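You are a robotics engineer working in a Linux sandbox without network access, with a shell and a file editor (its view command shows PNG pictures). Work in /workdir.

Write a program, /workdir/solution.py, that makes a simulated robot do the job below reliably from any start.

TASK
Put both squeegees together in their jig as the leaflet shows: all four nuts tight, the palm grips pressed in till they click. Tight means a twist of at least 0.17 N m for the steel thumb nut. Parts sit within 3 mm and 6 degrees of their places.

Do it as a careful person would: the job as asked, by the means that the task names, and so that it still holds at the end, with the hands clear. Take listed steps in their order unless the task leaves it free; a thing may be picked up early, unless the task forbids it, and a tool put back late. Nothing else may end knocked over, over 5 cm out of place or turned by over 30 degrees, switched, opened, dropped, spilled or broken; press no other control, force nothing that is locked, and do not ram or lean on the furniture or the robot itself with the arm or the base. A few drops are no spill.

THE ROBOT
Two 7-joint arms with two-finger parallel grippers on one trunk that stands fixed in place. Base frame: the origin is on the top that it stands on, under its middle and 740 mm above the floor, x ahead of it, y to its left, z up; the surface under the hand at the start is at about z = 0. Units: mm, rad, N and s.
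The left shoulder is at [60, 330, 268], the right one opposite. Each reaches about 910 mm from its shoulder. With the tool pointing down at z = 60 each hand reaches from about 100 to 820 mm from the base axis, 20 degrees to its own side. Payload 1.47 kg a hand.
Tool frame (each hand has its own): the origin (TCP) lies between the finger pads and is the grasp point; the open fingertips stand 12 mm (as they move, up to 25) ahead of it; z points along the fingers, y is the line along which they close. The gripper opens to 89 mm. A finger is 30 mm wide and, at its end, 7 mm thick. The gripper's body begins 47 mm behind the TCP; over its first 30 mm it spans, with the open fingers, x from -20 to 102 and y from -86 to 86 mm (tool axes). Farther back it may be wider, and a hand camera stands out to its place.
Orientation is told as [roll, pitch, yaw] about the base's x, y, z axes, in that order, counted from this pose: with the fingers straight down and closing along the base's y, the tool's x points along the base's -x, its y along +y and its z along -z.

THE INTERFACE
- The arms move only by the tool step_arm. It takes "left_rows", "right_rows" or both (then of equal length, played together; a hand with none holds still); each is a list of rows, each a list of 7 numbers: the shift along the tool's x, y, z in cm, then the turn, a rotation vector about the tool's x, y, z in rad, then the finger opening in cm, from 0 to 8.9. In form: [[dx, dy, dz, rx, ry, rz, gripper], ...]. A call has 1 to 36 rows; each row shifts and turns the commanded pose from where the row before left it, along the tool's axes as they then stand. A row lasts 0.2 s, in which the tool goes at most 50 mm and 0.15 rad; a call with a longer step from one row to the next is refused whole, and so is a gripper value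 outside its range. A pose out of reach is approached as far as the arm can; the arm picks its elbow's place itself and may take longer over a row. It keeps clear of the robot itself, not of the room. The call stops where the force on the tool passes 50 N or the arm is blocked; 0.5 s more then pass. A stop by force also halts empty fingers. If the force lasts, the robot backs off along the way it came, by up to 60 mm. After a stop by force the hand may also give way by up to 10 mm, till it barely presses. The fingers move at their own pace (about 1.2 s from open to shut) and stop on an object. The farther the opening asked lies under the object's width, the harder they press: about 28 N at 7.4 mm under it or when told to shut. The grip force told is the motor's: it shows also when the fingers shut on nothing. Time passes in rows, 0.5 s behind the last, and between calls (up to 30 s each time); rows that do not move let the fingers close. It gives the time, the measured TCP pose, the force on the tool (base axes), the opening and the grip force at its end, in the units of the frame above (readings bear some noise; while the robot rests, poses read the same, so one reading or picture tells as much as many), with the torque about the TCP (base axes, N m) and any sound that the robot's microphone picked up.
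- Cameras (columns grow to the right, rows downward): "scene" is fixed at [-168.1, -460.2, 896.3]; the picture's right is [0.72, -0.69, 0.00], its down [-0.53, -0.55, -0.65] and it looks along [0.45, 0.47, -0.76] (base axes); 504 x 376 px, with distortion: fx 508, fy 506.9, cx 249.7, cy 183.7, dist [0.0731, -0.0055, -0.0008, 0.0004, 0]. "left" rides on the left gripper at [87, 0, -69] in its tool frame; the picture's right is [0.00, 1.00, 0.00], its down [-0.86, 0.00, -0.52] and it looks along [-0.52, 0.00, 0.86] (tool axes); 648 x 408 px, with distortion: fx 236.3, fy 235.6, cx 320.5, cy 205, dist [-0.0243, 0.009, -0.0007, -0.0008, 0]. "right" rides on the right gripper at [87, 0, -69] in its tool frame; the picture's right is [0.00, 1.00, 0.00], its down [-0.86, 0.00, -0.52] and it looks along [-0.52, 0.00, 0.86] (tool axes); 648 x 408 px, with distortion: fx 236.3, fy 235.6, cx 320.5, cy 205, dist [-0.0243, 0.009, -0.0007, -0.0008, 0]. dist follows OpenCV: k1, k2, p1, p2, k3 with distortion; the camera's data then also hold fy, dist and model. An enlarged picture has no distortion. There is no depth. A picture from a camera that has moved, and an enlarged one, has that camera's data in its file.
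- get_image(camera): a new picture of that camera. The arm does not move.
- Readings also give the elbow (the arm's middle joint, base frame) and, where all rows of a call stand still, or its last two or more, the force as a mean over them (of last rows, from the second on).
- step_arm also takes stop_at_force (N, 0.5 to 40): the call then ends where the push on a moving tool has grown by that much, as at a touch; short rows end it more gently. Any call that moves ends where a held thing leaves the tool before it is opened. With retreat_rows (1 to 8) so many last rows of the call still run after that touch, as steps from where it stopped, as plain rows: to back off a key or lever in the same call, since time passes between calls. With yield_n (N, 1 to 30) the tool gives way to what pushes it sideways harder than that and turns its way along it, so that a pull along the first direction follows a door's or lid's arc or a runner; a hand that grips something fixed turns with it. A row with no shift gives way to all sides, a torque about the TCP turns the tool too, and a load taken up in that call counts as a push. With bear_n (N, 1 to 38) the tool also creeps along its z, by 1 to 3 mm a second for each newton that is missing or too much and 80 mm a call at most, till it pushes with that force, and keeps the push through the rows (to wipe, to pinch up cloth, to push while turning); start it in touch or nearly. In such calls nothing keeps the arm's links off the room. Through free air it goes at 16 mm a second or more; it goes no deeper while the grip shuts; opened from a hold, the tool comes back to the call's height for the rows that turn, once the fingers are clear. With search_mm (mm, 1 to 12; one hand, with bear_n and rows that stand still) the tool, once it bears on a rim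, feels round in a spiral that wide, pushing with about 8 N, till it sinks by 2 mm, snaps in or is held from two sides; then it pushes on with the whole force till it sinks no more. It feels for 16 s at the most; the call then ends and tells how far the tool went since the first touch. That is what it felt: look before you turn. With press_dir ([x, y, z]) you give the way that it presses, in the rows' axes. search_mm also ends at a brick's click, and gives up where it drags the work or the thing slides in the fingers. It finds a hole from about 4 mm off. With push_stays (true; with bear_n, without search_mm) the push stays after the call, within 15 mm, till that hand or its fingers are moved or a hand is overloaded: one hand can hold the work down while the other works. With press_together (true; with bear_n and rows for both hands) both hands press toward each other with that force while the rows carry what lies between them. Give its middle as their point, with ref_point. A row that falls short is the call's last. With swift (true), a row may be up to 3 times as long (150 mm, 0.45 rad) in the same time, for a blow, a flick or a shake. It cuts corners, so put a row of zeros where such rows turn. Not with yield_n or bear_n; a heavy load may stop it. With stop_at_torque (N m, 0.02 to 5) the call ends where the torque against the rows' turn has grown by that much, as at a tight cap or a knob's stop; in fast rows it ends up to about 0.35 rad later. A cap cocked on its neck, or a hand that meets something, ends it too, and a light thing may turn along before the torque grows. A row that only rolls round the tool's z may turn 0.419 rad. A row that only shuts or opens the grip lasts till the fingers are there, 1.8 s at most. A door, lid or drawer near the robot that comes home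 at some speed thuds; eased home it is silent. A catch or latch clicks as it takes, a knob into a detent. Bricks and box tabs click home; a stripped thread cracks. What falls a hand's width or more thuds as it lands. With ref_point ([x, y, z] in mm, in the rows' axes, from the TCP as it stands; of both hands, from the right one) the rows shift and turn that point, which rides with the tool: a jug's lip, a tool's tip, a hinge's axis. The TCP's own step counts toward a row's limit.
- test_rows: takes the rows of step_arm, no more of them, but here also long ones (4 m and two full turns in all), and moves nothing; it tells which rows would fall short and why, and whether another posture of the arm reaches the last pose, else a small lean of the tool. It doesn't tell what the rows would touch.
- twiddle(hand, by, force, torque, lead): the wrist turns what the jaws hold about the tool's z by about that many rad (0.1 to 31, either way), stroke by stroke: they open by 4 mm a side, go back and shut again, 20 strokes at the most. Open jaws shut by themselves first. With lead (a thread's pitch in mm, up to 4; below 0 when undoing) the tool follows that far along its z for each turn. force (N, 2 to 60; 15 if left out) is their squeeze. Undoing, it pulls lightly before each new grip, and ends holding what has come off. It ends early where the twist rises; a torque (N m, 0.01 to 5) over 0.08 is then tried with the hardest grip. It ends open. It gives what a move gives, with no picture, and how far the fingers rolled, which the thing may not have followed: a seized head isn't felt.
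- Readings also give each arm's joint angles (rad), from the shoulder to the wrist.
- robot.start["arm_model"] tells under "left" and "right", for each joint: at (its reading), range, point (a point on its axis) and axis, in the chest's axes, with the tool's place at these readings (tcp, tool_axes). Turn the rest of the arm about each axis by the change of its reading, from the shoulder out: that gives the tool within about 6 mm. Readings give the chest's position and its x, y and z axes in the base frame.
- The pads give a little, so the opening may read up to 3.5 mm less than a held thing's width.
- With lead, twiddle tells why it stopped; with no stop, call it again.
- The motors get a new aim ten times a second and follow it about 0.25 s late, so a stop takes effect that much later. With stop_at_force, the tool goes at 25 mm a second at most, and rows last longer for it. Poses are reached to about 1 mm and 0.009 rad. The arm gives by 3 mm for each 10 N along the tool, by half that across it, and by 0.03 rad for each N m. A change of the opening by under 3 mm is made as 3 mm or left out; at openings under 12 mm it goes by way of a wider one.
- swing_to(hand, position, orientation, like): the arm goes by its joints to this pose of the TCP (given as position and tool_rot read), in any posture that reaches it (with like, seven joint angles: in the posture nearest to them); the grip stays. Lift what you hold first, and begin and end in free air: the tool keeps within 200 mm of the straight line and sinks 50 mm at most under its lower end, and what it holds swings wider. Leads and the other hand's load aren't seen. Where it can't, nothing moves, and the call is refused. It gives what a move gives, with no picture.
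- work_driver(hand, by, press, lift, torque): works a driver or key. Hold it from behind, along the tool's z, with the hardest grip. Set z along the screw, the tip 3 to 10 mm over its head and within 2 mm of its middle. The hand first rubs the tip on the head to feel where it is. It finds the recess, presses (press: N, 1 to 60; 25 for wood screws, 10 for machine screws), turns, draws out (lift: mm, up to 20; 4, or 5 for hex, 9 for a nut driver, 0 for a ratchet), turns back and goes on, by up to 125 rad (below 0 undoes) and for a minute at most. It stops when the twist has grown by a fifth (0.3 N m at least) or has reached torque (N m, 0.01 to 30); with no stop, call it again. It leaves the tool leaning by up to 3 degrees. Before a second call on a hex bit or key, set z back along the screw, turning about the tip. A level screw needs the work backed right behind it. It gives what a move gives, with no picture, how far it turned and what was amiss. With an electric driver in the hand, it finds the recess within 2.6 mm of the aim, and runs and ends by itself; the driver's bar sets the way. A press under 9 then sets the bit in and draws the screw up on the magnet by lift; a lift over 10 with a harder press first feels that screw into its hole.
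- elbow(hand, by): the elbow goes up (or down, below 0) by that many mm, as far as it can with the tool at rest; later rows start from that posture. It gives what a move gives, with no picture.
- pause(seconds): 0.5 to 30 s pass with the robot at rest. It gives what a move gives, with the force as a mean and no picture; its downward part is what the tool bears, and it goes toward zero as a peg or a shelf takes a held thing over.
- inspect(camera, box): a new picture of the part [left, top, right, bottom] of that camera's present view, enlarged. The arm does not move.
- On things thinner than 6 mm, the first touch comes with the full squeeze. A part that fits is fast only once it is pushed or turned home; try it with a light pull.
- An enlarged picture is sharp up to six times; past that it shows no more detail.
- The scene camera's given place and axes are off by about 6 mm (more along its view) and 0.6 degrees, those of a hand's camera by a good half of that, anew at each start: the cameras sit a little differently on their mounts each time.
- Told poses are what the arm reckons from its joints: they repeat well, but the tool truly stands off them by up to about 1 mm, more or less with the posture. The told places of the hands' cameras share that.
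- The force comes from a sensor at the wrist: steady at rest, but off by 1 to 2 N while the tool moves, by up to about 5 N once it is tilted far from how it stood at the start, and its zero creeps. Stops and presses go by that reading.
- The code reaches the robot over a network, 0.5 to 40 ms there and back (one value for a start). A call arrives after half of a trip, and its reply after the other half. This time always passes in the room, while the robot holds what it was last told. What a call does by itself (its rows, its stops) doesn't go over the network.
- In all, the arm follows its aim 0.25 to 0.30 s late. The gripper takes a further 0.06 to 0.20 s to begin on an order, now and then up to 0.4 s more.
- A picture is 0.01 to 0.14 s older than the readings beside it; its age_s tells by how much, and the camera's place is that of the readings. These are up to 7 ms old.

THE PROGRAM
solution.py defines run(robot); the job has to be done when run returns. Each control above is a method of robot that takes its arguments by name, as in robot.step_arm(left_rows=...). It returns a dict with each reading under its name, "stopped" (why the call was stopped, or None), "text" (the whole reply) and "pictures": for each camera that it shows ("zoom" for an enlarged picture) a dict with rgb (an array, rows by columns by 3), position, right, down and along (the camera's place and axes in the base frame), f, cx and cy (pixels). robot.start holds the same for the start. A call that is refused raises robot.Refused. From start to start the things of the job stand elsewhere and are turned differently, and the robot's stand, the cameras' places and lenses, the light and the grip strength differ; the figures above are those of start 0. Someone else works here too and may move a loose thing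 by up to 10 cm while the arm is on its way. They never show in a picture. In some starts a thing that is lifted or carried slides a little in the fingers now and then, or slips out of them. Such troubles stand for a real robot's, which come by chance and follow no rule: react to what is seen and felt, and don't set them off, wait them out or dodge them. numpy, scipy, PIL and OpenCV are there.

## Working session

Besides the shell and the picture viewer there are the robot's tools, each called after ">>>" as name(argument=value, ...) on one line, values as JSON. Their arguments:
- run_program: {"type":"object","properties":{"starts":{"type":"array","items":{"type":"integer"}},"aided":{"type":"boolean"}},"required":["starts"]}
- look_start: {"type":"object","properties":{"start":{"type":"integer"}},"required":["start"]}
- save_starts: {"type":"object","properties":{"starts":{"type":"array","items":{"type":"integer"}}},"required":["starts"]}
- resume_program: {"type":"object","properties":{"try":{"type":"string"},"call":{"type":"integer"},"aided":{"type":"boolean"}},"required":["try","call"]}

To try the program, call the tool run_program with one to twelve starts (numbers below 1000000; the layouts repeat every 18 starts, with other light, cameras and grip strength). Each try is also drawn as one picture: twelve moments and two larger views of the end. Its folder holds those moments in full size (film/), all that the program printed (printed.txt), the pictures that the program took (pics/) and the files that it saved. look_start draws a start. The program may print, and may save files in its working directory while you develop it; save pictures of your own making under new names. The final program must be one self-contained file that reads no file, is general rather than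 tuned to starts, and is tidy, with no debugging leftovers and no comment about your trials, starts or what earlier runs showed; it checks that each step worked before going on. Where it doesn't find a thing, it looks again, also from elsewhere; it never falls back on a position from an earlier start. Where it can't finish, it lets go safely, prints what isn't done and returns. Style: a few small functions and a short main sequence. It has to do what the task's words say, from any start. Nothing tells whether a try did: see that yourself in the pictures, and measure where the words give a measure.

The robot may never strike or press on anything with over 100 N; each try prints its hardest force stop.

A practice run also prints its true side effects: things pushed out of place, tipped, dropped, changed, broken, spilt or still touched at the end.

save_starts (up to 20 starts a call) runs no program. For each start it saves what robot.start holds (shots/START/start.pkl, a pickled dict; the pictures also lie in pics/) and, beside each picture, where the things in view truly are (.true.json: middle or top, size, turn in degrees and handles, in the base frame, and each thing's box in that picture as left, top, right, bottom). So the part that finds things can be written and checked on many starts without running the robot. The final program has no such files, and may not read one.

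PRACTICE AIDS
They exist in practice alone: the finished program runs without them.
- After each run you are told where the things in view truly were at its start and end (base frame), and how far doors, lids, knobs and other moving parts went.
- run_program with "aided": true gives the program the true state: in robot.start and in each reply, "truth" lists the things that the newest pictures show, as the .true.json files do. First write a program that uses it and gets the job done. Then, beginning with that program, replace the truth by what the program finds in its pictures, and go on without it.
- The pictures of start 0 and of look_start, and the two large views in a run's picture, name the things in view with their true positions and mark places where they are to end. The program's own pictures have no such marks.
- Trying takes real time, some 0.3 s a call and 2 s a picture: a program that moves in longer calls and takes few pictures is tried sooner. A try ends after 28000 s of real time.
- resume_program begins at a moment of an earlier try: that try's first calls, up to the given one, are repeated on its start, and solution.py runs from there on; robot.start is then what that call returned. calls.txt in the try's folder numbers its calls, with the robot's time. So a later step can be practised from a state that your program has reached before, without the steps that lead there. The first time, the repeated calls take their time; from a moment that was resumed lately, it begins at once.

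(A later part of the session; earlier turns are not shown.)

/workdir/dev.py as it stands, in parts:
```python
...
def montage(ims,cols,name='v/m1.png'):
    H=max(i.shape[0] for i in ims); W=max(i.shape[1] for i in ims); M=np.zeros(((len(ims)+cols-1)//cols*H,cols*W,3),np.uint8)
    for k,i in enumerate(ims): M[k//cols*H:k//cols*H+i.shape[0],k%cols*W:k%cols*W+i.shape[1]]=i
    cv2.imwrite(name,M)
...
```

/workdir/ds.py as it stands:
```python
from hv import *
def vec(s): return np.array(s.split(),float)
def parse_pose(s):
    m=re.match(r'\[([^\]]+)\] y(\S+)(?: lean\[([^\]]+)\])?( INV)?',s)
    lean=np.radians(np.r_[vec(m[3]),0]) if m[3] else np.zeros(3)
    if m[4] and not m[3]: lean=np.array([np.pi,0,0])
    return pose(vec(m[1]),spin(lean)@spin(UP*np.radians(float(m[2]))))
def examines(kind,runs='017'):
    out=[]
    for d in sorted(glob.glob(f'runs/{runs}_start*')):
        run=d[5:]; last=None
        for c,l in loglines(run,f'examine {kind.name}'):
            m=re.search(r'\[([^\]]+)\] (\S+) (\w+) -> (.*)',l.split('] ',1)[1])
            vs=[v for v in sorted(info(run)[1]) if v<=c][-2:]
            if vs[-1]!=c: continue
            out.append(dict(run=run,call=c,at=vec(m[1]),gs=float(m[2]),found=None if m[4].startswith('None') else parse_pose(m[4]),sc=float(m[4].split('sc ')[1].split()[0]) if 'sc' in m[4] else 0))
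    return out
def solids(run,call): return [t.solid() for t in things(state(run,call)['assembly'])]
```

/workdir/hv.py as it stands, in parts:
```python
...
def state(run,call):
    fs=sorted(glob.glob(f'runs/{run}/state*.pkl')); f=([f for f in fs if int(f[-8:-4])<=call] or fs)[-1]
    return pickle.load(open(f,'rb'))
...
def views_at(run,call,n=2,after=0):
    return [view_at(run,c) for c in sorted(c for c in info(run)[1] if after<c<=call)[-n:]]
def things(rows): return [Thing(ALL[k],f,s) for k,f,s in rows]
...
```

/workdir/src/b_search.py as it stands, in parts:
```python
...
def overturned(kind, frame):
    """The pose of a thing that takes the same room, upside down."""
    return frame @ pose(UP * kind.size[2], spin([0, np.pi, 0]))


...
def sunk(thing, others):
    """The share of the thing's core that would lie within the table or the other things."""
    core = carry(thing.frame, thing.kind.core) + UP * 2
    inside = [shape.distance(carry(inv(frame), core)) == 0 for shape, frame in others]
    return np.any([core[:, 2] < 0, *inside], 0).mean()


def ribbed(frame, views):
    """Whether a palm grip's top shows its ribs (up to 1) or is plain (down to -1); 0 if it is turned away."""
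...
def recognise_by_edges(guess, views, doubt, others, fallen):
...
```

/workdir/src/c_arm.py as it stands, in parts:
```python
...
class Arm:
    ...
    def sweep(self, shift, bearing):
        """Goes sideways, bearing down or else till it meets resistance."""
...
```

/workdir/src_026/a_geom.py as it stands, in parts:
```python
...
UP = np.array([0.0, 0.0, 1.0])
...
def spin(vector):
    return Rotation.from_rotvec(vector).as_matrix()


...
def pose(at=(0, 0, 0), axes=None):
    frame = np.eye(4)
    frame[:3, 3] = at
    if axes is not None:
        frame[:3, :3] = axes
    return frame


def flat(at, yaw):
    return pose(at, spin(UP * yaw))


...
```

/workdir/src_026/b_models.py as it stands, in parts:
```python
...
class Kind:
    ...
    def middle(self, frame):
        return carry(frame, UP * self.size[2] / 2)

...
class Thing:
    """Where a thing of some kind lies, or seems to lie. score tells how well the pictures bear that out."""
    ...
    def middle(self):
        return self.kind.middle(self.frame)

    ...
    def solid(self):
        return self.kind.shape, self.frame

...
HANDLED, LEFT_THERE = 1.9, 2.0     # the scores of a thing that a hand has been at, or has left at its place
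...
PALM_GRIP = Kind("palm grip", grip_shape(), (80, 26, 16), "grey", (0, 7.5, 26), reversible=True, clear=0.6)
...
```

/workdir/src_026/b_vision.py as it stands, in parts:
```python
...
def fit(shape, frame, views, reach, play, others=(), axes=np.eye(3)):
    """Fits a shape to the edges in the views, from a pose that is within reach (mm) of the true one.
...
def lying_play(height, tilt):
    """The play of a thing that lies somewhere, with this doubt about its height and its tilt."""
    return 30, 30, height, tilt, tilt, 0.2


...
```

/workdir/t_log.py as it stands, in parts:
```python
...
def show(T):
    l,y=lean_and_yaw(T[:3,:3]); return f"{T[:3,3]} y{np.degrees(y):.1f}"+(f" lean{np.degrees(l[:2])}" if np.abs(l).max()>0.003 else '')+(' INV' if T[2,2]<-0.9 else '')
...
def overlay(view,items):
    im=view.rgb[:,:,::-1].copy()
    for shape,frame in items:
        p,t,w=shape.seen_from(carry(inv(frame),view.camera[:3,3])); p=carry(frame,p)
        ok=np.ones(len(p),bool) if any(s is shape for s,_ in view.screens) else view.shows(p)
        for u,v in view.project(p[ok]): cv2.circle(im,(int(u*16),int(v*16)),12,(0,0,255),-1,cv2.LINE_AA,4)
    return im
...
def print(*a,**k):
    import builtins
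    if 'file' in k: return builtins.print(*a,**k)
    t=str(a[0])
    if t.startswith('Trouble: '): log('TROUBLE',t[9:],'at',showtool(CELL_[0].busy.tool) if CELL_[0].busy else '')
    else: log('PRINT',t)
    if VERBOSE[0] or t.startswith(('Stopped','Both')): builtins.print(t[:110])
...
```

```bash
cd /workdir && cat src/b_vision.py src/b_models.py
```

```text
# ---------------------------------------------------------------- shapes

class Shape:
    """Points along the edges of a thing, made up of boxes and upright cylinders."""

    def __init__(self):
        self.edges = np.zeros((0, 14))    # point, tangent, the two faces' normals, rounding, weight
        self.boxes = np.zeros((0, 2, 3))
        self.drums = []

    def add(self, points, tangent, face_a, face_b, rounding=0.0, weight=1.0):
        columns = [np.broadcast_to(v, points.shape) for v in (points, tangent, face_a, face_b)]
        extra = np.broadcast_to([rounding, weight], (len(points), 2))
        self.edges = np.vstack([self.edges, np.hstack(columns + [extra])])
        return self

    def line(self, start, end, face_a, face_b, rounding=0.0, weight=1.0, pitch=3.0):
        start, end = np.array(start, float), np.array(end, float)
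        length = np.linalg.norm(end - start)
        count = max(1, int(length / pitch))
        shares = (np.arange(count)[:, None] + 0.5) / count
        return self.add(start + shares * (end - start), (end - start) / length, face_a, face_b, rounding, weight)

    def box(self, low, high, rounding=0.0, weight=1.0, pitch=3.0, foot=0.5):
        self.boxes = np.vstack([self.boxes, [[np.add(low, 0.3 * rounding), np.subtract(high, 0.3 * rounding)]]])
        core = np.array([np.add(low, rounding), np.subtract(high, rounding)])
        for along, i, j in itertools.product(range(3), (0, 1), (0, 1)):
            a, b = [k for k in range(3) if k != along]
            ends = core.copy()
            ends[:, a], ends[:, b] = core[i, a], core[j, b]
            faces = np.eye(3)[a] * (2 * i - 1), np.eye(3)[b] * (2 * j - 1)
            self.line(*ends, *faces, rounding, weight * (foot if faces[1][2] < 0 else 1), pitch)
        return self

    def ring(self, x, y, z, radius, facing=1, hollow=False, weight=1.0, count=16):
        angle = np.arange(count) * 2 * np.pi / count
        out = np.stack([np.cos(angle), np.sin(angle), 0 * angle], 1)
        side = UP * facing if hollow else out
        return self.add([x, y, z] + radius * out, np.cross(UP, out), UP * facing, side, 0, weight)

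    def drum(self, x, y, low, high, radius, weight=1.0):
        self.drums.append((x, y, low, high, radius, weight))
        return self

    def seen_from(self, eye):
        """Points, tangents and weights of the edges that show from eye."""
        point, tangent, face_a, face_b = (self.edges[:, k:k + 3] for k in (0, 3, 6, 9))
        rounding, weight = self.edges[:, 12], self.edges[:, 13]
        ray = unit(eye - point)
        front_a, front_b = (ray * face_a).sum(1) > 0, (ray * face_b).sum(1) > 0
        shown = np.where(rounding > 0, front_a != front_b, front_a | front_b) & (weight > 0)
        out = unit(np.cross(tangent, ray))
        out *= np.sign((out * (face_a + face_b)).sum(1))[:, None]
        found = [np.hstack([point + out * rounding[:, None], tangent, weight[:, None]])[shown]]
        for x, y, low, high, radius, weight in self.drums:
            side = unit(np.cross(UP, eye - [x, y, 0])) * radius
            found += [[[*([x, y, z] + sign * side), *UP, weight]]
                      for z in np.arange(low + 0.75, high, 1.5) for sign in (-1, 1)]
        found = np.vstack(found)
        found = found[~self.hides(found[:, :3], eye, -0.3)]
        return found[:, :3], found[:, 3:6], found[:, 6]

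    def hides(self, points, eye, margin):
        """Which of the points lie behind or within this shape, grown by margin."""
        ray = eye - points
        ray = np.where(np.abs(ray) < 1e-9, 1e-9, ray)
        ends = (self.boxes[None] + [[-margin], [margin]] - points[:, None, None]) / ray[:, None, None]
        enter, leave = ends.min(2).max(2), ends.max(2).min(2)
        hidden = ((leave > np.maximum(enter, 0)) & (enter < 1)).any(1)
        for x, y, low, high, radius, _ in self.drums:
            ends = (np.array([low - margin, high + margin]) - points[:, 2:]) / ray[:, 2:]
            enter, leave = np.maximum(ends.min(1), 0), ends.max(1)
            off = points[:, :2] - [x, y]
            nearest = np.clip(-(off * ray[:, :2]).sum(1) / (ray[:, :2] ** 2).sum(1), enter, leave)
            gap = np.linalg.norm(off + nearest[:, None] * ray[:, :2], axis=1)
            hidden |= (leave > enter) & (gap < radius + margin)
        return hidden

    def distance(self, points):
        """How far each of the points lies outside of this shape."""
        drums = [[(x - r, y - r, low), (x + r, y + r, high)] for x, y, low, high, r, _ in self.drums]
        low, high = np.array([*self.boxes, *drums]).transpose(1, 0, 2)
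        outside = np.maximum(np.maximum(low - points[:, None], points[:, None] - high), 0)
        return np.linalg.norm(outside, axis=2).min(1)


def finger_shape(opening):
    shape, tip = Shape(), tip_reach(opening)
    for sign in (-1, 1):
        for depth, start, end in ((7.5, tip, -50), (17, tip - 18, -50), (34, tip - 42, -70)):
            near, far = sorted((sign * opening / 2, sign * (opening / 2 + depth)))
            shape.box((-15, near, end), (15, far, start), weight=0, pitch=99)
    return shape.box((-20, -86, -120), (36, 86, -44), weight=0, pitch=99)


# ---------------------------------------------------------------- fitting shapes to pictures

def camera_frame(picture):
    axes = np.array([picture["right"], picture["down"], picture["along"]]).T
    return pose(picture["position"], Rotation.from_matrix(axes).as_matrix())


class View:
    """A picture, the pose of its camera, and the things (shape, pose) that block the sight."""

    def __init__(self, picture, camera, screens):
        self.rgb = picture["rgb"]
        self.f, self.middle = picture["f"], np.array([picture["cx"], picture["cy"]])
        self.camera, self.screens = camera, screens
        self.tones = cv2.GaussianBlur(self.rgb.astype(np.float32) + 20, (0, 0), 1.0)

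    def project(self, points):
        local = carry(inv(self.camera), points)
        return local[..., :2] / np.maximum(local[..., 2:], 1) * self.f + self.middle

    def shows(self, points, others=()):
        pixel = self.project(points)
        shown = ((pixel > 3) & (pixel < np.array(self.rgb.shape[1::-1]) - 4)).all(1)
        for shape, frame in [*self.screens, *others]:
            shown &= ~shape.hides(carry(inv(frame), points), carry(inv(frame), self.camera[:3, 3]), 1.0)
        return shown

    def sample(self, image, pixels):
        return cv2.remap(image, pixels.astype(np.float32), None, cv2.INTER_LINEAR, borderMode=cv2.BORDER_REPLICATE)


STEPS = 20


def edge_profiles(shape, frame, view, span, others):
    """For each shown edge point: its place, the direction across it, and how edge-like the
    picture is at offsets from -span to span (mm) in that direction."""
    eye = view.camera[:3, 3]
    points, tangents, weights = shape.seen_from(carry(inv(frame), eye))
    points, tangents = carry(frame, points), tangents @ frame[:3, :3].T
    across = np.cross(tangents, unit(points - eye))
    keep = view.shows(points, others) & (np.linalg.norm(across, axis=1) > 0.3)
    points, tangents, weights, across = points[keep], tangents[keep], weights[keep], unit(across[keep])
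    if len(points) == 0:
        return points, across, weights, np.zeros((0, 2 * STEPS + 1))
    pixel = view.project(points)
    along, normal = view.project(points + tangents) - pixel, view.project(points + across) - pixel
    scale = np.linalg.norm(normal, axis=1)[:, None, None]
    centres = pixel[:, None] + np.linspace(-span, span, 2 * STEPS + 1)[:, None] * normal[:, None]
    half = normal[:, None] / scale * np.maximum(1.0, scale * span / STEPS * 0.7)
    change = sum(view.sample(view.tones, centres + k * along[:, None] + half)
                 - view.sample(view.tones, centres + k * along[:, None] - half) for k in (-0.6, -0.2, 0.2, 0.6)) / 4
    change /= view.sample(view.tones, centres).mean(1, keepdims=True)
    grey = change.mean(2)
    strength = np.sqrt(grey ** 2 + 4 * ((change - grey[..., None]) ** 2).mean(2))
    return points, across, weights, strength


def gather(shape, frame, views, span, others):
    """Edge profiles of all views, with how each point moves across its edge as the pose changes."""
    found = [edge_profiles(shape, frame, view, span, others) for view in views]
    points, across, weights, strength = (np.concatenate(column) for column in zip(*found))
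    slopes = np.hstack([across, np.cross(points - frame[:3, 3], across)])
    owner = np.concatenate([np.full(len(item[0]), k) for k, item in enumerate(found)])
    return points, slopes, weights, strength, owner


def crests(strength, span, width):
    """The offset of the edge that each point is drawn to, and how clear that edge is (0 to 1)."""
    offsets = np.linspace(-span, span, 2 * STEPS + 1)
    before, here, after = strength[:, :-2], strength[:, 1:-1], strength[:, 2:]
    clear = clearness(strength)[:, 1:-1] * (here >= before) * (here > after)
    best = (clear * np.sqrt(here) / (1 + (offsets[1:-1] / width) ** 2)).argmax(1)
    before, here, after, clear = (v[np.arange(len(best)), best] for v in (before, here, after, clear))
    fine = 0.5 * (before - after) / np.minimum(before - 2 * here + after, -1e-9)
    return offsets[best + 1] + np.clip(fine, -1, 1) * span / STEPS, clear


def clearness(strength):
    floor = 0.012 + 2 * np.percentile(strength, 25)
    return strength ** 2 / (strength ** 2 + floor ** 2)


def slide(shape, frame, views, reach, moves, others):
    """The best of a grid of mixes of three moves, none of which shifts an edge by more than reach (mm)."""
    points, slopes, weights, strength, _ = gather(shape, frame, views, 2 * reach, others)
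    if len(points) < 8:
        return frame
    moves = moves * np.minimum(1, reach / (np.abs(slopes @ moves).max(0) + 1e-9))
    grid = np.array(list(itertools.product(np.linspace(-1, 1, 13), repeat=3)))
    index = np.clip(np.rint(slopes @ moves @ grid.T / (2 * reach) * STEPS) + STEPS, 0, 2 * STEPS).astype(int)
    merit = clearness(strength) + np.sqrt(strength / np.maximum(strength.max(1, keepdims=True), 0.05))
    total = weights @ np.take_along_axis(merit, index, 1) * (1 - 0.005 * (grid ** 2).sum(1))
    return nudged(frame, moves @ grid[total.argmax()])


def fit(shape, frame, views, reach, play, others=(), axes=np.eye(3)):
    """Fits a shape to the edges in the views, from a pose that is within reach (mm) of the true one.
    play is the doubt about that pose along and about the axes (mm, rad). Returns the pose and the
    share of its edges that were found."""
    prior, moves = frame, np.kron(np.eye(2), axes) * play
    loose = np.array(play) > [1, 1, 1, 0.04, 0.04, 0.04]
    searches = [free for free in ([0, 1, 5], [0, 1, 2], [2, 3, 4]) if loose[free].all()] or [[0, 2, 4]]
    while reach > 1.5:
        for free in searches:
            frame = slide(shape, frame, views, reach, 2 * moves[:, free], others)
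        reach /= 2
    stiffness = inv(moves @ moves.T)
    pixel = np.mean([np.linalg.norm(frame[:3, 3] - view.camera[:3, 3]) / view.f for view in views])
    score = 0.0
    for width in (2.0, 1.5, 1.0, 0.7, 0.5, 0.4, 0.3, 0.3):
        width = max(width, 0.8 * pixel)
        points, slopes, weights, strength, _ = gather(shape, frame, views, 2 * width + 1, others)
        if len(points) < 8:
            return frame, 0.0
        offset, clear = crests(strength, 2 * width + 1, width)
        trust = weights * clear / (1 + (offset / width) ** 2) ** 2 / (4 * width) ** 2
        pull = slopes.T @ (trust * offset) - stiffness @ pose_change(prior, frame)
        frame = nudged(frame, np.linalg.solve((slopes.T * trust) @ slopes + stiffness, pull))
        score = np.average(clear / (1 + (offset / (2 * width)) ** 4), weights=weights)
    return frame, score


def lying_play(height, tilt):
    """The play of a thing that lies somewhere, with this doubt about its height and its tilt."""
    return 30, 30, height, tilt, tilt, 0.2


def calibrate(shape, frame, views, doubt):
    """How the camera truly sits on its mount, from several views of one level box whose height is known
    within doubt (mm). Returns that error, the box's pose, and the share of its edges that were found."""
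    corners, told = np.array(list(itertools.product(*shape.boxes[0].T))), [view.camera for view in views]
    fits = [fit(shape, frame, [view], 12, lying_play(6, 0.01))[0] for view in views]
    seen = [carry(inv(view.camera) @ found, corners) for view, found in zip(views, fits)]

    def unpack(x):
        return pose(x[:3], spin(x[3:6] / 100)), nudged(frame, np.r_[x[6:9], 0, 0, x[9] / 100])

    def misses(x):
        error, place = unpack(x)
        return np.r_[np.ravel([carry(camera @ error, points) - carry(place, corners)
                               for camera, points in zip(told, seen)]), 2 * x[3:6], 0.2 * x[:3], x[8] / doubt]

    error, frame = unpack(least_squares(misses, np.zeros(10), loss="soft_l1").x)
    stiffness = 4 * np.diag(np.array([4, 4, 4, 0.012, 0.012, 0.012, *lying_play(doubt, 2e-5)]) ** -2)
    for width in (2, 1.5, 1, 0.7, 0.5, 0.4, 0.3, 0.3):
        for view, camera in zip(views, told):
            view.camera = camera @ error
        points, slopes, weights, strength, owner = gather(shape, frame, views, 2 * width + 1, ())
        offset, clear = crests(strength, 2 * width + 1, width)
        cameras, across = np.array([view.camera for view in views])[owner], slopes[:, :3]
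        moves = across, np.cross(points - cameras[:, :3, 3], across)
        slopes = np.hstack([-np.einsum("ni,nij->nj", move, cameras[:, :3, :3]) for move in moves] + [slopes])
        trust = weights * clear / (1 + (offset / width) ** 2) ** 2
        pull = slopes.T @ (trust * offset) - stiffness @ np.r_[error[:3, 3], turn_of(error), np.zeros(6)]
        step = np.linalg.solve((slopes.T * trust) @ slopes + stiffness, pull)
        error, frame = error @ pose(step[:3], spin(step[3:6])), nudged(frame, step[6:])
    return error, frame, np.average(clear / (1 + (offset / 0.8) ** 4), weights=weights)


# ---------------------------------------------------------------- the things of the job
# Each thing's frame lies in the middle of its underside, x along it, y towards its back.

LENGTHS = {"short": 140, "long": 200}
POCKET_Y = {"short": -53.2, "long": 68.8}
JIG_TOP, LIP, BLOCK, RIM, STUD_TIP = 18.0, 7.0, 22.0, 25.8, 34.0
STUD_Y, SOCKET_Y = -23.5, 17.1
ON_STICKS = 15.0        # the height at which the rubbers are laid out
RIB_PITCH = 7.4         # on a palm grip's top
NUT_HEIGHT = 18.0
NUT_SLANTS = 0.0, 1.1, np.pi / 2, np.pi     # it rests on its collar, on two rims, on its side or on its head


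def stud_xs(length):
    return -0.3 * length, 0.3 * length


def holder_shape(length):
    shape = Shape().box((-length / 2, -7.5, 0), (length / 2, 37.5, BLOCK), rounding=3)
    shape.box((-length / 2, -37.5, 0), (length / 2, -4, LIP), rounding=1)
    shape.box((-43.5, SOCKET_Y - 16.5, BLOCK), (43.5, SOCKET_Y + 16.5, RIM), weight=0.6, foot=0.3)
    mouth = [(40.4 * x, SOCKET_Y + 13.4 * y, RIM) for x, y in ((-1, -1), (1, -1), (1, 1), (-1, 1))]
    for k in range(4):
        shape.line(mouth[k - 1], mouth[k], UP, UP, weight=0.6)
    for x in stud_xs(length):
        shape.drum(x, STUD_Y, LIP, STUD_TIP - 1.5, 2.9, weight=0.6)
        shape.ring(x, STUD_Y, STUD_TIP, 2.0, hollow=True, weight=0.6, count=10)
    return shape


def plate_shape(length, width, height, hole_y):
    shape = Shape().box((-length / 2, -width / 2, 0), (length / 2, width / 2, height))
    for x in stud_xs(length):
        shape.ring(x, hole_y, height, 3.3, hollow=True, weight=2)
    return shape


def jig_shape():
    shape = Shape().box((-115, -125, 0), (115, 125, JIG_TOP), rounding=0.8, pitch=6, foot=0.2)
    for size, y in POCKET_Y.items():
        x = LENGTHS[size] / 2 + 0.75
        for front in (y - 43.5, y + 38.25):
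            shape.box((-x - 5.25, front, JIG_TOP), (x + 5.25, front + 5.25, JIG_TOP + 5), weight=0.3, pitch=5, foot=1)
        for left in (-x - 5.25, x):     # only the end walls tell which way round the jig stands
            shape.box((left, y - 38.25, JIG_TOP), (left + 5.25, y + 38.25, JIG_TOP + 5), weight=1.5, pitch=4, foot=1)
    return shape


def nut_shape():
    shape = Shape().drum(0, 0, 6, NUT_HEIGHT, 11.5).drum(0, 0, 0, 6, 8.4)
    for z, radius, facing, count in ((NUT_HEIGHT, 11.3, 1, 48), (6, 11.3, -1, 48), (0, 8.2, -1, 32)):
        shape.ring(0, 0, z, radius, facing, count=count, weight=1 if facing > 0 else 0.6)
    for angle in np.arange(12) * np.pi / 6:
        out = spin(UP * angle)[0]
        shape.line(11.5 * out + 7 * UP, 11.5 * out + 17 * UP, out, out, weight=0.5, pitch=2)
    shape.ring(0, 0, NUT_HEIGHT, 3.3, hollow=True, weight=2, count=24)
    return shape.ring(0, 0, 0, 3.3, facing=-1, hollow=True, weight=2, count=24)


def grip_shape():
    shape = Shape().box((-40, -13, 0), (40, 13, 16), rounding=1.2, pitch=2)
    for rib, side in itertools.product(np.arange(-4.5, 5) * RIB_PITCH, (-1.4, 1.4)):
        shape.line((rib + side, -10, 16.3), (rib + side, 10, 16.3), UP, UP, weight=0.25, pitch=4)
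    return shape


class Kind:
    """A kind of thing. hold is where the fingertips take it: y, height, and its width there.
    clear is the least score at which it counts as recognised."""

    def __init__(self, name, shape, size, colour, hold=None, reversible=False, clear=0.55):
        self.name, self.shape, self.size, self.colour = name, shape, np.array(size, float), colour
        self.hold, self.reversible, self.clear = hold, reversible, clear
        self.small = size[0] < 100
        self.core = np.mgrid[-0.46:0.46:12j, -0.35:0.35:3j, 0.25:0.25:1j].reshape(3, -1).T * size

    def middle(self, frame):
        return carry(frame, UP * self.size[2] / 2)

    def corners(self, frame, margin=0.0):
        low = self.size * [-0.5, -0.5, 0] - margin
        return carry(frame, list(itertools.product(*zip(low, low + self.size + 2 * margin))))


class Thing:
    """Where a thing of some kind lies, or seems to lie. score tells how well the pictures bear that out."""

    def __init__(self, kind, frame, score=1.0):
        self.kind, self.frame, self.score = kind, frame, score

    def middle(self):
        return self.kind.middle(self.frame)

    def corners(self, margin=0.0):
        return self.kind.corners(self.frame, margin)

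    def solid(self):
        return self.kind.shape, self.frame

    def covers(self, other):
        """Whether the other's middle lies within this one's outline."""
        off = (other.middle() - self.middle()) @ self.frame[:3, :3]
        return (np.abs(off) < self.kind.size / 2 + [4, 4, 25]).all()


HANDLED, LEFT_THERE = 1.9, 2.0     # the scores of a thing that a hand has been at, or has left at its place

LEAFLET = Kind("leaflet", Shape().box((-218, -8, -20), (218, 200, 305), weight=0, pitch=999), (420, 30, 0), "grey")
LEAFLET_FACE = pose([0, -15, 0], spin([-0.46, 0, 0]))       # it leans back from the strip that is seen of its foot
JIG = Kind("jig", jig_shape(), (230, 250, 23), "blue", clear=0.45)
NUT = Kind("thumb nut", nut_shape(), (24, 24, NUT_HEIGHT), "grey", (0, 8.5, 23), clear=0.62)
PALM_GRIP = Kind("palm grip", grip_shape(), (80, 26, 16), "grey", (0, 7.5, 26), reversible=True, clear=0.6)
HOLDERS = {size: Kind(f"{size} holder", holder_shape(length), (length, 75, STUD_TIP), "grey", (15, 8.5, 45))
           for size, length in LENGTHS.items()}
RUBBERS = {size: Kind(f"{colour} rubber", plate_shape(LENGTHS[size], 48, 9, 9), (LENGTHS[size], 48, 9), colour,
                      (0, 2.0, 48))
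           for size, colour in (("short", "orange"), ("long", "green"))}
STRIPS = {size: Kind(f"{size} clamp strip", plate_shape(length, 26, 8, 0), (length, 26, 8), "grey", (0, 2.0, 26),
                     reversible=True)
          for size, length in LENGTHS.items()}
PLATES = [*RUBBERS.values(), *STRIPS.values()]      # alike on both faces
KINDS = [JIG, *HOLDERS.values(), *PLATES, PALM_GRIP, NUT]
```

```bash
cd /workdir && cat mv.py hv.py; python mv.py 029_start15:836 029_start9:865
```

```text
import sys,cv2,numpy as np
from hv import *
rows=[]
for a in sys.argv[1:]:
    run,c=a.split(':'); vs=views_at(run,int(c),2)
    ims=[cv2.resize(bgr(v),(600,378)) for v in vs]
    cv2.putText(ims[0],a,(3,14),0,0.5,(0,0,255),1); rows.append(np.hstack(ims))
cv2.imwrite('v/m1.png',np.vstack(rows))
from dev import *
import json,os,re
ALL=KINDS+[LEAFLET]
def zooms(run):
    calls=[int(l.split()[0]) for l in open(f'runs/{run}/calls.txt') if l.split()[-1]=='inspect']
    files=sorted(glob.glob(f'runs/{run}/pics/*zoom.json'),key=lambda f:int(os.path.basename(f).split('_')[0]))
    return dict(zip(calls[::-1],files[::-1]))
def state(run,call):
    fs=sorted(glob.glob(f'runs/{run}/state*.pkl')); f=([f for f in fs if int(f[-8:-4])<=call] or fs)[-1]
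    return pickle.load(open(f,'rb'))
_c={}
def info(run):
    if run not in _c: _c[run]=zooms(run),pickle.load(open(f'runs/{run}/views.pkl','rb'))
    return _c[run]
def view_at(run,c):
    Z,V=info(run); p=json.load(open(Z[c])); p['rgb']=cv2.imread(Z[c][:-4]+'png')[:,:,::-1].copy(); a=V[c]
    v=View(p,a['tool']@a['mount'],[(finger_shape(a['width']),a['tool'])]); v.side=a['side']; v.call=c; v.tool=a['tool']
    if a['load']: v.load=Thing(ALL[a['load'][0]],a['tool']@a['load'][1]); v.screens.append(v.load.solid())
    return v
def views_at(run,call,n=2,after=0):
    return [view_at(run,c) for c in sorted(c for c in info(run)[1] if after<c<=call)[-n:]]
def things(rows): return [Thing(ALL[k],f,s) for k,f,s in rows]
def loglines(run,word): return [(int(l[1:].split()[0]),l.rstrip()) for l in open(f'runs/{run}/log.txt') if word in l]
def survey_views(run,k):
    L=[c for c,_ in loglines(run,'] survey')]; vs=views_at(run,L[k],8)
    return [v for v in vs if v.tool[2,3]>300 and v.rgb.shape[1]>0]
def bgr(v): return v.rgb[:,:,::-1].copy()
```

View /workdir/v/m1.png

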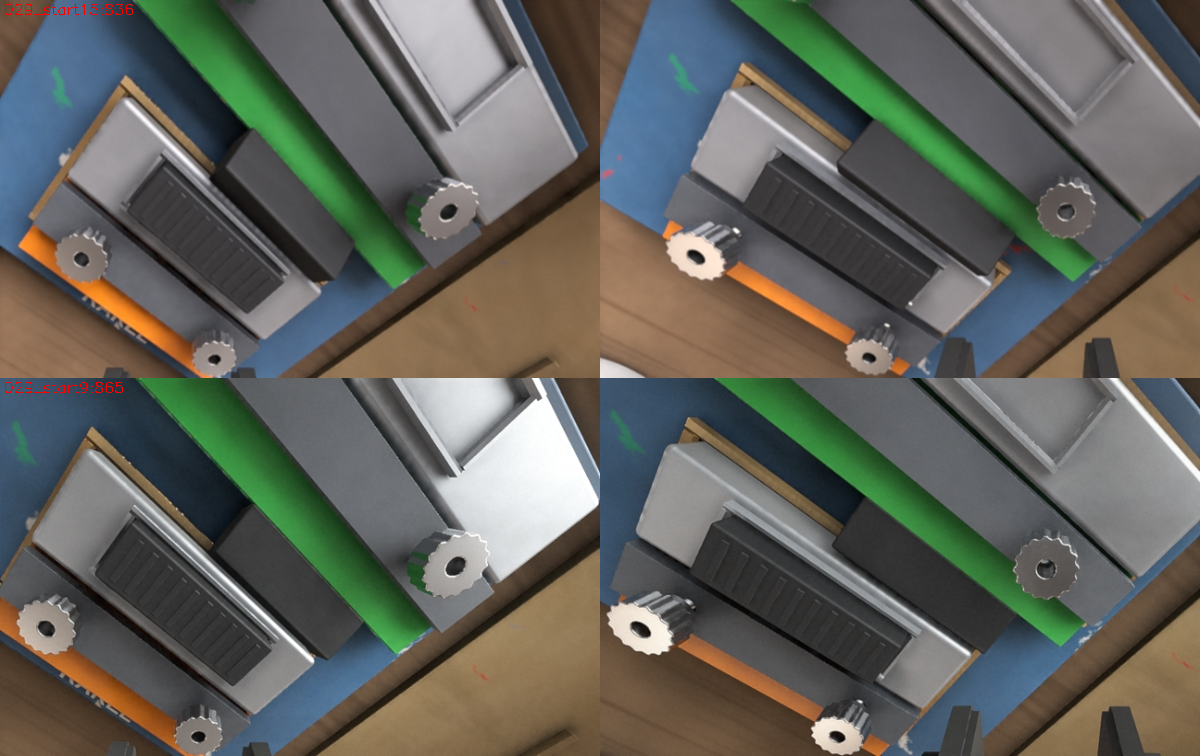

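```bash
cd /workdir && cat fall.py f4.py f5.py dev.py | head -120; grep -h "LANDEDVIEW palm" runs/*/log.txt | wc -l; grep "LANDEDVIEW palm" runs/*/log.txt | cut -c1-140
```

```text
from ds import *
def cases(runs='023'):
    out=[]
    for d in sorted(glob.glob(f'runs/{runs}_start*')):
        run=d[5:]; L=[l.rstrip() for l in open(f'{d}/log.txt')]; why=None
        for i,l in enumerate(L):
            if 'TROUBLE' in l: why=l
            if '] LANDED ' in l and 'true {' in l and why and ('slipped' in why or 'does not go' in why):
                c=int(l[1:].split()[0]); name=l.split('LANDED ')[1].split(' left at')[0]; kind=[k for k in KINDS if k.name==name][0]
                t=eval(l.split('true ')[1]); cv=[int(m[1:].split()[0]) for m in L[i:i+4] if 'LANDEDVIEW' in m]
                if not cv: continue
                st=state(run,cv[0]); g=[x for x in things(st['guesses']) if x.kind is kind and x.score==LEFT_THERE]
                if g: out.append(dict(run=run,wide=c,close=cv[0],kind=kind,truth=t,guess=g[-1],assembly=things(st['assembly'])))
    return out
if __name__=='__main__':
    import sys
    by=defaultdict(list)
    for c in cases(sys.argv[1]):
        d=np.linalg.norm(c['guess'].middle()[:2]-c['truth']['centre'][:2]); dy=(np.degrees(lean_and_yaw(c['guess'].frame)[1])-c['truth']['yaw']+90)%180-90
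        by[c['kind'].name.split()[-1]].append(f"{d:.0f}/{dy:.0f}")
    for k,v in by.items(): print(k,' '.join(v))
from fall import *
import sys
C={f"{c['run'][9:]}_{c['close']}":c for c in cases()}
for a in sys.argv[1:]:
    c=C[a]; tr=c['truth']; g=c['guess']; vs=views_at(c['run'],c['close']); others=[t.solid() for t in c['assembly']]
    g=Thing(g.kind,shifted(g.frame,np.r_[tr['centre'][:2]-g.middle()[:2]+[7,-9],0]),LEFT_THERE)
    print(a,tr['yaw'])
    for r in recognise_by_edges(g,vs,22,others,True): print('  ',(r.middle()-tr['centre']).round(1),show(r.frame).split(']',1)[1],round(r.score,2),round(sunk(r,others),2),g.kind is PALM_GRIP and round(ribbed(r.frame,vs),2))
from fall import *
import sys,time,os
from multiprocessing import Pool
RUNS=sys.argv[1]; C=cases(RUNS)
def rec(i):
    c=C[i]; tr=c['truth']; g=c['guess']; vs=views_at(c['run'],c['close'])
    g=Thing(g.kind,shifted(g.frame,np.r_[tr['centre'][:2]-g.middle()[:2]+[7,-9],0]),LEFT_THERE)
    t=recognise(g,vs,22,[t.solid() for t in c['assembly']],True); return t and t.frame
if not os.path.exists(f'v/rec{RUNS}.pkl'):
    with Pool(2) as p: pickle.dump(p.map(rec,range(len(C)),1),open(f'v/rec{RUNS}.pkl','wb'))
F=pickle.load(open(f'v/rec{RUNS}.pkl','rb'))
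class R:
    def __init__(s,st): s.start=st
Cell.way=lambda s,arm,goal,then=():True
def seats_for(kind,A):
    jig=A[0]; H={s:Thing(HOLDERS[s],jig.frame@pose([0,POCKET_Y[s],18])) for s in LENGTHS}; out=[]
    for s,h in H.items():
        if kind is HOLDERS[s]: out.append(Seat(kind,jig,(0,POCKET_Y[s],JIG_TOP),5,3.5))
        if kind is RUBBERS[s]: out.append(Seat(kind,h,(0,STUD_Y-9,LIP),27,22))
        if kind is STRIPS[s]: out.append(Seat(kind,h,(0,STUD_Y,LIP+9),18,13))
        if kind is NUT: out+=[Seat(NUT,h,(x,STUD_Y,LIP+17),10,8.7) for x in stud_xs(LENGTHS[s])]
        if kind is PALM_GRIP: out.append(Seat(kind,h,(0,SOCKET_Y,BLOCK),4,3.3))
    return [s for s in out if not any(p.kind is kind and s.has(p,5,1) for p in A)]
def mkcell(c):
    st=state(c['run'],c['close']); cell=Cell(R(pickle.load(open(f"runs/{c['run']}/first.pkl",'rb')))); cell.assembly=c['assembly']; cell.leaflet=things(st['leaflet'])
    cell.guesses=[g for g in things(st['guesses']) if g.score<1]; k=st['clearings']; cell.clearings=k if np.shape(k[0])==(4,4) else [flat((a+b)/2,np.arctan2(*(b-a)[1::-1])) for a,b in zip(k[::2],k[1::2])]
    return cell
tool_s=lambda T:show(T@pose(axes=FINGERS_DOWN)).replace('yaw','y')
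np.set_printoptions(precision=0)
for c,f in zip(C,F):
    if f is None: continue
    cell=mkcell(c); t=Thing(c['kind'],f); seats=seats_for(t.kind,cell.assembly); t0=time.time(); name=f"{c['run'][9:]}_{c['close']} {t.kind.name[:12]} t{c['truth']['tilt']}"
    if any(s.has(t,s.caught+0.5,0.2) for s in seats): continue
    m=plan(cell,t,seats)
    if m is None: print(name,'DRAG',[(round(s.cost,1),s.shift,s.on_top) for s in slides(cell,t)[:3]],f'{time.time()-t0:.0f}s')
    elif not m.puts[0].seat or m.opening<m.hold.width+13: print(name,m.arm.side,'ROUGH'*m.hold.rough,f'w{m.hold.width:.0f}/{m.opening:.0f} x{m.hold.tool[0,3]:.0f} c{m.hold.cost:.1f}+{m.pick.cost:.1f}',tool_s(m.pick.tool),'->',tool_s(m.puts[0].tool),f'{time.time()-t0:.0f}s')
import pickle,glob
for f in ('a_geom','b_vision','b_models','b_search','c_arm','d_cell','e_plan','f_main'): exec(open(f'/workdir/src/{f}.py').read())
np.set_printoptions(precision=2,suppress=True,linewidth=170)
def mkview(e,err=np.eye(4)):
    tool=camera_frame(e['pic'])@inv(e['mount'])
    return View(e['pic'],e['tool']@e['mount']@err,[(finger_shape(e['width']),tool)])
def overlay(view,items,scale=1):
    im=cv2.resize(view.rgb[:,:,::-1].copy(),None,fx=scale,fy=scale,interpolation=cv2.INTER_CUBIC)
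    for shape,frame in items:
        p,t,w=shape.seen_from(carry(inv(frame),view.camera[:3,3])); p=carry(frame,p); ok=view.shows(p)
        for u,v in (view.project(p[ok])+0.5)*scale-0.5: cv2.circle(im,(int(u*16),int(v*16)),12,(0,0,255),-1,cv2.LINE_AA,4)
    return im
def montage(ims,cols,name='v/m1.png'):
    H=max(i.shape[0] for i in ims); W=max(i.shape[1] for i in ims); M=np.zeros(((len(ims)+cols-1)//cols*H,cols*W,3),np.uint8)
    for k,i in enumerate(ims): M[k//cols*H:k//cols*H+i.shape[0],k%cols*W:k%cols*W+i.shape[1]]=i
    cv2.imwrite(name,M)
def true_frame(t):
    return flat([*t['centre'][:2],t['foot_top_z'][0]],np.radians(t['yaw']))
def show(T):
    l,y=lean_and_yaw(T[:3,:3]); return f"{T[:3,3]} yaw {np.degrees(y):.2f} lean {np.degrees(l[:2])}"
def calibrate_dev(shape,frame,views,verbose=False):
    err=np.eye(4)
    own=[fit(shape,frame,[v],reach=12,play=(6,0.01))[0] for v in views]
    from scipy.optimize import least_squares
    corners=np.array(list(itertools.product(*shape.boxes[0].T)))
    def res(x):
        E=pose(x[:3],spin(x[3:6])); T=nudged(frame,np.r_[x[6:8],0,0,0,x[8]])
        return np.r_[np.concatenate([(carry(v.told@E@inv(v.camera)@o,corners)-carry(T,corners)).ravel() for v,o in zip(views,own)]),x[3:6]*200]
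    x=least_squares(res,np.zeros(9),loss='soft_l1',x_scale=[1,1,1,.01,.01,.01,1,1,.01]).x
    err=pose(x[:3],spin(x[3:6])); frame=nudged(frame,np.r_[x[6:8],0,0,0,x[8]])
    if verbose: print('  coarse',x[:3],np.degrees(x[3:6]))
    for width in (2,1.5,1,0.7,0.5,0.4,0.3,0.3):
        for v in views: v.camera=v.told@err
        points,slopes,weights,strength,owner=gather(shape,frame,views,2*width+1,())
        offset,clear=crests(strength,2*width+1,width)
        cams=np.array([v.camera for v in views])[owner]; across=slopes[:,:3]
        Jc=-np.hstack([np.einsum('ni,nij->nj',a,cams[:,:3,:3]) for a in(across,np.cross(points-cams[:,:3,3],across))])
        J=np.hstack([Jc,slopes]); trust=weights*clear/(1+(offset/width)**2)**2
        K=np.diag(np.array([4,4,4,.005,.005,.005,30,30,0.003,.00002,.00002,1])**-2.)*4
        step=np.linalg.solve((J.T*trust)@J+K,J.T@(trust*offset)-K@np.r_[err[:3,3],turn_of(err),np.zeros(6)])
        err=err@pose(step[:3],spin(step[3:6])); frame=nudged(frame,step[6:])
    for v in views: v.camera=v.told@err
    return err,frame
def load(s,run='007'): return pickle.load(open(f'runs/{run}_start{s}/data.pkl','rb'))
def calibs(D,verbose=False):
    out={}
    for side in('left','right'):
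        es=[e for e in D['data'] if e['side']==side and e['tag'].startswith('calib')]
        t=[t for t in D['truth'] if t['name']==es[0]['tag'][6:]][0]
        shape=plate_shape(t['size'][0],48,9,9); views=[mkview(e) for e in es]
        err,frame=calibrate_dev(shape,true_frame(t),views,verbose); out[side]=err
        if verbose:
            print(side,err[:3,3],np.degrees(turn_of(err)),'part',show(frame),t['centre'])
            for v in views:
                T,sc=fit(shape,frame,[v],reach=1,play=(3,0.02)); d=inv(frame)@T; print('     ',d[:3,3],np.degrees(turn_of(d)),round(sc,2))
59
runs/023_start0/log.txt:[788 992s] LANDEDVIEW palm grip [251.0, -244.0, 16.0] -90.0 0
runs/023_start0/log.txt:[871 1134s] LANDEDVIEW palm grip [335.0, -21.0, 49.0] -90.0 0
runs/023_start0/log.txt:[936 1225s] LANDEDVIEW palm grip [234.0, 148.0, 16.0] 144.0 0
runs/023_start0/log.txt:[989 1293s] LANDEDVIEW palm grip [233.0, 146.0, 16.0] 145.0 0
runs/023_start0/log.txt:[1039 1358s] LANDEDVIEW palm grip [234.0, 144.0, 16.0] 145.0 0
runs/023_start0/log.txt:[1092 1426s] LANDEDVIEW palm grip [235.0, 144.0, 16.0] 144.0 0
runs/023_start1/log.txt:[615 751s] LANDEDVIEW palm grip [456.0, 180.0, 49.0] 90.0 0
runs/023_start1/log.txt:[681 840s] LANDEDVIEW palm grip [184.0, 630.0, 13.0] 166.0 7
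runs/023_start1/log.txt:[736 913s] LANDEDVIEW palm grip [185.0, 630.0, 13.0] 166.0 7
runs/023_start1/log.txt:[791 986s] LANDEDVIEW palm grip [185.0, 630.0, 13.0] 165.0 7
runs/023_start1/log.txt:[842 1057s] LANDEDVIEW palm grip [187.0, 630.0, 13.0] 165.0 7
runs/023_start1/log.txt:[896 1132s] LANDEDVIEW palm grip [185.0, 630.0, 13.0] 164.0 7
runs/023_start10/log.txt:[733 878s] LANDEDVIEW palm grip [335.0, -120.0, 49.0] -90.0 0
runs/023_start10/log.txt:[838 996s] LANDEDVIEW palm grip [100.0, 116.0, 8.0] -127.0 0
runs/023_start10/log.txt:[918 1062s] LANDEDVIEW palm grip [101.0, 116.0, 8.0] -127.0 0
runs/023_start10/log.txt:[998 1131s] LANDEDVIEW palm grip [101.0, 117.0, 8.0] -128.0 0
runs/023_start10/log.txt:[1075 1198s] LANDEDVIEW palm grip [101.0, 117.0, 8.0] -127.0 0
runs/023_start13/log.txt:[1274 897s] LANDEDVIEW palm grip [334.0, -19.0, 49.0] -90.0 0
runs/023_start13/log.txt:[1339 984s] LANDEDVIEW palm grip [227.0, 152.0, 16.0] -77.0 0
runs/023_start13/log.txt:[1392 1050s] LANDEDVIEW palm grip [228.0, 151.0, 16.0] -76.0 0
runs/023_start13/log.txt:[1445 1116s] LANDEDVIEW palm grip [227.0, 152.0, 16.0] -76.0 0
runs/023_start13/log.txt:[1498 1182s] LANDEDVIEW palm grip [228.0, 152.0, 16.0] -76.0 0
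runs/023_start13/log.txt:[1550 1245s] LANDEDVIEW palm grip [229.0, 152.0, 16.0] -76.0 0
runs/023_start15/log.txt:[915 1131s] LANDEDVIEW palm grip [293.0, -76.0, 53.0] -87.0 0
runs/023_start16/log.txt:[853 1115s] LANDEDVIEW palm grip [456.0, 280.0, 49.0] -90.0 0
runs/023_start16/log.txt:[918 1208s] LANDEDVIEW palm grip [242.0, 460.0, 16.0] 113.0 0
runs/023_start16/log.txt:[971 1284s] LANDEDVIEW palm grip [242.0, 458.0, 16.0] 113.0 0
runs/023_start16/log.txt:[1026 1353s] LANDEDVIEW palm grip [338.0, 390.0, 31.0] 19.0 90
runs/023_start17/log.txt:[753 990s] LANDEDVIEW palm grip [272.0, -20.0, 31.0] 5.0 90
runs/023_start17/log.txt:[957 1151s] LANDEDVIEW palm grip [106.0, 169.0, 8.0] 34.0 0
runs/023_start17/log.txt:[1086 1299s] LANDEDVIEW palm grip [290.0, -53.0, 52.0] -179.0 4
runs/023_start17/log.txt:[1240 1513s] LANDEDVIEW palm grip [272.0, -20.0, 31.0] 5.0 90
runs/023_start3/log.txt:[1239 1559s] LANDEDVIEW palm grip [220.0, -160.0, 8.0] -77.0 180
runs/023_start3/log.txt:[1314 1676s] LANDEDVIEW palm grip [335.0, -121.0, 48.0] 90.0 180
runs/023_start4/log.txt:[1006 1144s] LANDEDVIEW palm grip [247.0, -298.0, 16.0] -81.0 0
runs/023_start4/log.txt:[1108 1262s] LANDEDVIEW palm grip [457.0, -70.0, 49.0] 90.0 0
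runs/023_start6/log.txt:[576 737s] LANDEDVIEW palm grip [335.0, -20.0, 49.0] -90.0 0
runs/023_start6/log.txt:[642 824s] LANDEDVIEW palm grip [215.0, 199.0, 16.0] -2.0 0
runs/023_start6/log.txt:[697 895s] LANDEDVIEW palm grip [214.0, 199.0, 16.0] -2.0 0
runs/023_start6/log.txt:[756 964s] LANDEDVIEW palm grip [213.0, 199.0, 16.0] -1.0 0
runs/023_start6/log.txt:[809 1029s] LANDEDVIEW palm grip [212.0, 199.0, 16.0] -1.0 0
runs/023_start6/log.txt:[862 1095s] LANDEDVIEW palm grip [212.0, 199.0, 16.0] -1.0 0
runs/023_start8/log.txt:[1477 1439s] LANDEDVIEW palm grip [172.0, -64.0, 49.0] -97.0 0
runs/023_start8/log.txt:[1542 1524s] LANDEDVIEW palm grip [242.0, 369.0, 16.0] -178.0 0
runs/023_start8/log.txt:[1574 1559s] LANDEDVIEW palm grip [254.0, 122.0, 16.0] -174.0 0
runs/023_start8/log.txt:[1627 1626s] LANDEDVIEW palm grip [256.0, 122.0, 16.0] -175.0 0
runs/023_start8/log.txt:[1680 1695s] LANDEDVIEW palm grip [257.0, 122.0, 16.0] -175.0 0
runs/023_start8/log.txt:[1731 1760s] LANDEDVIEW palm grip [255.0, 123.0, 16.0] -175.0 0
runs/029_start13/log.txt:[1853 1200s] LANDEDVIEW palm grip [335.0, -20.0, 48.0] -90.0 0
runs/029_start13/log.txt:[2129 1704s] LANDEDVIEW palm grip [464.0, -22.0, 52.0] -97.0 5
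runs/029_start13/log.txt:[2232 1860s] LANDEDVIEW palm grip [462.0, -35.0, 51.0] -97.0 4
runs/029_start14/log.txt:[1035 1496s] LANDEDVIEW palm grip [456.0, -20.0, 49.0] -90.0 0
runs/029_start15/log.txt:[836 1125s] LANDEDVIEW palm grip [320.0, -90.0, 39.0] -90.0 141
runs/029_start17/log.txt:[1014 1576s] LANDEDVIEW palm grip [214.0, 130.0, 16.0] -164.0 0
runs/029_start7/log.txt:[907 1283s] LANDEDVIEW palm grip [152.0, 101.0, 15.0] 163.0 10
runs/029_start8/log.txt:[852 1257s] LANDEDVIEW palm grip [100.0, -63.0, 8.0] -111.0 0
runs/029_start8/log.txt:[927 1350s] LANDEDVIEW palm grip [324.0, 303.0, 21.0] 161.0 90
runs/029_start9/log.txt:[767 1069s] LANDEDVIEW palm grip [337.0, -88.0, 42.0] -90.0 0
runs/029_start9/log.txt:[865 1209s] LANDEDVIEW palm grip [320.0, -103.0, 29.0] -90.0 166
```

```bash
cd /workdir && cat > g1.py <<'EOF'
from hv import *
import sys
from scipy.spatial.transform import Rotation
ims=[]
for run,call,centre,tilt in (('029_start15',841,[320,-90,39],141),('029_start15',836,[320,-90,39],141),('029_start9',865,[320,-103,29],166),('029_start9',880,[320,-103,29],166)):
    st=state(run,call); A=things(st['assembly']); others=[t.solid() for t in A]; vs=views_at(run,call)
    g=Thing(PALM_GRIP,flat([centre[0]+7,centre[1]-9,38],-1.57),LEFT_THERE)
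    print(run,call)
    R=recognise_by_edges(g,vs,22,others,True)
    for r in R: print('  ',(r.middle()-centre).round(1),show(r.frame).split(']',1)[1],round(r.score,2),round(sunk(r,others),2),round(ribbed(r.frame,vs),2))
    best=None
    for sg in (-1,1):
        f=pose(centre,spin(UP*-np.pi/2)@spin([sg*np.radians(tilt),0,0]))@pose(-UP*8)
        f,share=fit(PALM_GRIP.shape,f,vs,2,lying_play(3,0.1),others)
        s=sweep(PALM_GRIP,[f[:3,:3]],vs,PALM_GRIP.middle(f),(0,0,0),0.5)[0].score
        print('  TRUE',sg,PALM_GRIP.middle(f)-centre,show(f).split(']',1)[1],'share',round(share,2),'sweep',round(s,2),'sunk',round(sunk(Thing(PALM_GRIP,f),others),2),ribbed(f,vs),ribbed(overturned(PALM_GRIP,f),vs))
        if best is None or share>best[0]: best=share,f
    ims+=[cv2.resize(overlay(v,[(PALM_GRIP.shape,best[1])]),(600,378)) for v in vs]
montage(ims[2:6],2)
EOF
OMP_NUM_THREADS=1 python g1.py
```

```text
029_start15 841
   [-2.1 -2.2 -6.6]  yaw -89.19 lean [ -2.38 168.49] 0.36 0.0 0
   [-2.6 -2.3 -6.6]  yaw 92.46 lean [175.83   7.56] 0.29 0.0 0
   [-2.  -2.1 -6.5]  yaw -90.15 lean [  0.44 168.89] 0.4 0.0 0
   [ -6.1  -2.3 -10.5]  yaw 99.35 lean [166.45  27.42] 0.21 0.17 0
   [-3.4 -0.6  1.8]  yaw -90.79 lean [  1.71 124.13] 0.49 0.0 0
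   [-0.7  0.1 -2.2]  yaw -90.15 lean [  -0.38 -145.97] 0.62 0.0 0
   [18.5  2.   8.2]  yaw -90.13 lean [ -0.2  -89.17] 0.41 0.0 0
   [ 7.9 -8.6  8.6]  yaw 90.08 lean [0. 0.] 0.38 0.0 0
  TRUE -1 [-0.12 -0.64 -0.86]  yaw -86.85 lean [ -3.37 141.56] share 0.5 sweep 0.03 sunk 0.0 0 -1.0
  TRUE 1 [-0.41  0.19 -0.64]  yaw -89.98 lean [   0.12 -141.51] share 0.74 sweep 0.51 sunk 0.0 0 -1.0
029_start15 836
   [ 0.8 -0.3  0. ]  yaw -90.04 lean [-0.  0.] 0.57 0.0 0
   [-0.3  0.3 -0.8]  yaw -89.98 lean [   0.05 -163.47] 0.62 0.0 0
   [ 0.2  0.2 -2.7]  yaw -18.35 lean [  96.22 -136.58] 0.49 0.0 0
   [-1.9 -2.7 -4.9]  yaw -90.16 lean [-0.  0.] 0.38 0.0 0
   [-0.5  0.2  5.5]  yaw -90.17 lean [  0.39 134.66] 0.62 0.0 0
   [-0.2  0.4  0. ]  yaw -89.85 lean [   0.38 -142.18] 0.74 0.0 0
   [21.7  5.8 15.2]  yaw -94.41 lean [  0.63 -91.84] 0.41 0.0 0
   [ 7.9 -9.1  7. ]  yaw 90.06 lean [0. 0.] 0.36 0.0 0
  TRUE -1 [-0.25 -0.56 -2.79]  yaw -89.44 lean [ -0.62 144.07] share 0.66 sweep 0.3 sunk 0.0 0 -0.90867007
  TRUE 1 [-0.14  0.43  0.05]  yaw -91.75 lean [  -2.01 -141.67] share 0.81 sweep 0.56 sunk 0.0 0 -1.0
029_start9 865
   [-0.5  0.7  3.5]  yaw -114.87 lean [ 34.62 166.11] 0.39 0.0 0
   [ 3.7  3.1 15. ]  yaw -167.85 lean [ 94.87 133.77] 0.44 0.0 0
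   [-0.3  0.4  3.7]  yaw -89.95 lean [-0. -0.] 0.41 0.0 0
   [-1.8  0.3  0.7]  yaw 90.61 lean [176.06   1.88] 0.3 0.0 0
   [ 0.4  2.3 11.6]  yaw -90.04 lean [  0.11 139.  ] 0.38 0.0 0
   [-0.2  0.9  2.8]  yaw -75.81 lean [  13.36 -128.72] 0.26 0.0 0
   [18.1 10.8 44.3]  yaw -89.83 lean [  0.26 -86.45] 0.44 0.0 0
   [ 7.3 -8.9 17.2]  yaw 90.35 lean [0. 0.] 0.13 0.0 0
  TRUE -1 [-0.57  0.14 -0.16]  yaw -91.66 lean [  1.07 166.06] share 0.45 sweep 0.01 sunk 0.0 0 -1.0
  TRUE 1 [-2.3   0.18  0.95]  yaw -86.99 lean [   4.79 -166.18] share 0.63 sweep 0.17 sunk 0.0 0 -1.0
029_start9 880
   [-2.6  0.5  2.9]  yaw -90.35 lean [-0.  0.] 0.43 0.0 0
   [-2.4  0.5  0.8]  yaw 89.26 lean [175.75  -2.28] 0.39 0.0 0
   [-0.5  0.7  4.1]  yaw -89.96 lean [-0. -0.] 0.43 0.0 0
   [0.1 1.5 6.6]  yaw -169.70 lean [102.33 128.56] 0.5 0.0 0
   [ 0.3  2.8 11.9]  yaw -90.13 lean [  0.32 139.06] 0.39 0.0 0
   [-0.3  0.7  4.6]  yaw -89.90 lean [   0.24 -129.04] 0.25 0.0 0
   [23.3  9.1 30.1]  yaw -96.01 lean [  -0.86 -102.87] 0.41 0.0 0
   [ 6.6 -9.  17.1]  yaw 89.99 lean [ 0. -0.] 0.12 0.0 0
  TRUE -1 [-0.44  0.24 -0.23]  yaw -90.91 lean [  0.95 166.08] share 0.42 sweep 0.01 sunk 0.0 0 -0.97905266
  TRUE 1 [-2.61  0.24  0.85]  yaw -82.66 lean [  11.63 -165.83] share 0.64 sweep 0.2 sunk 0.0 0 -1.0
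```

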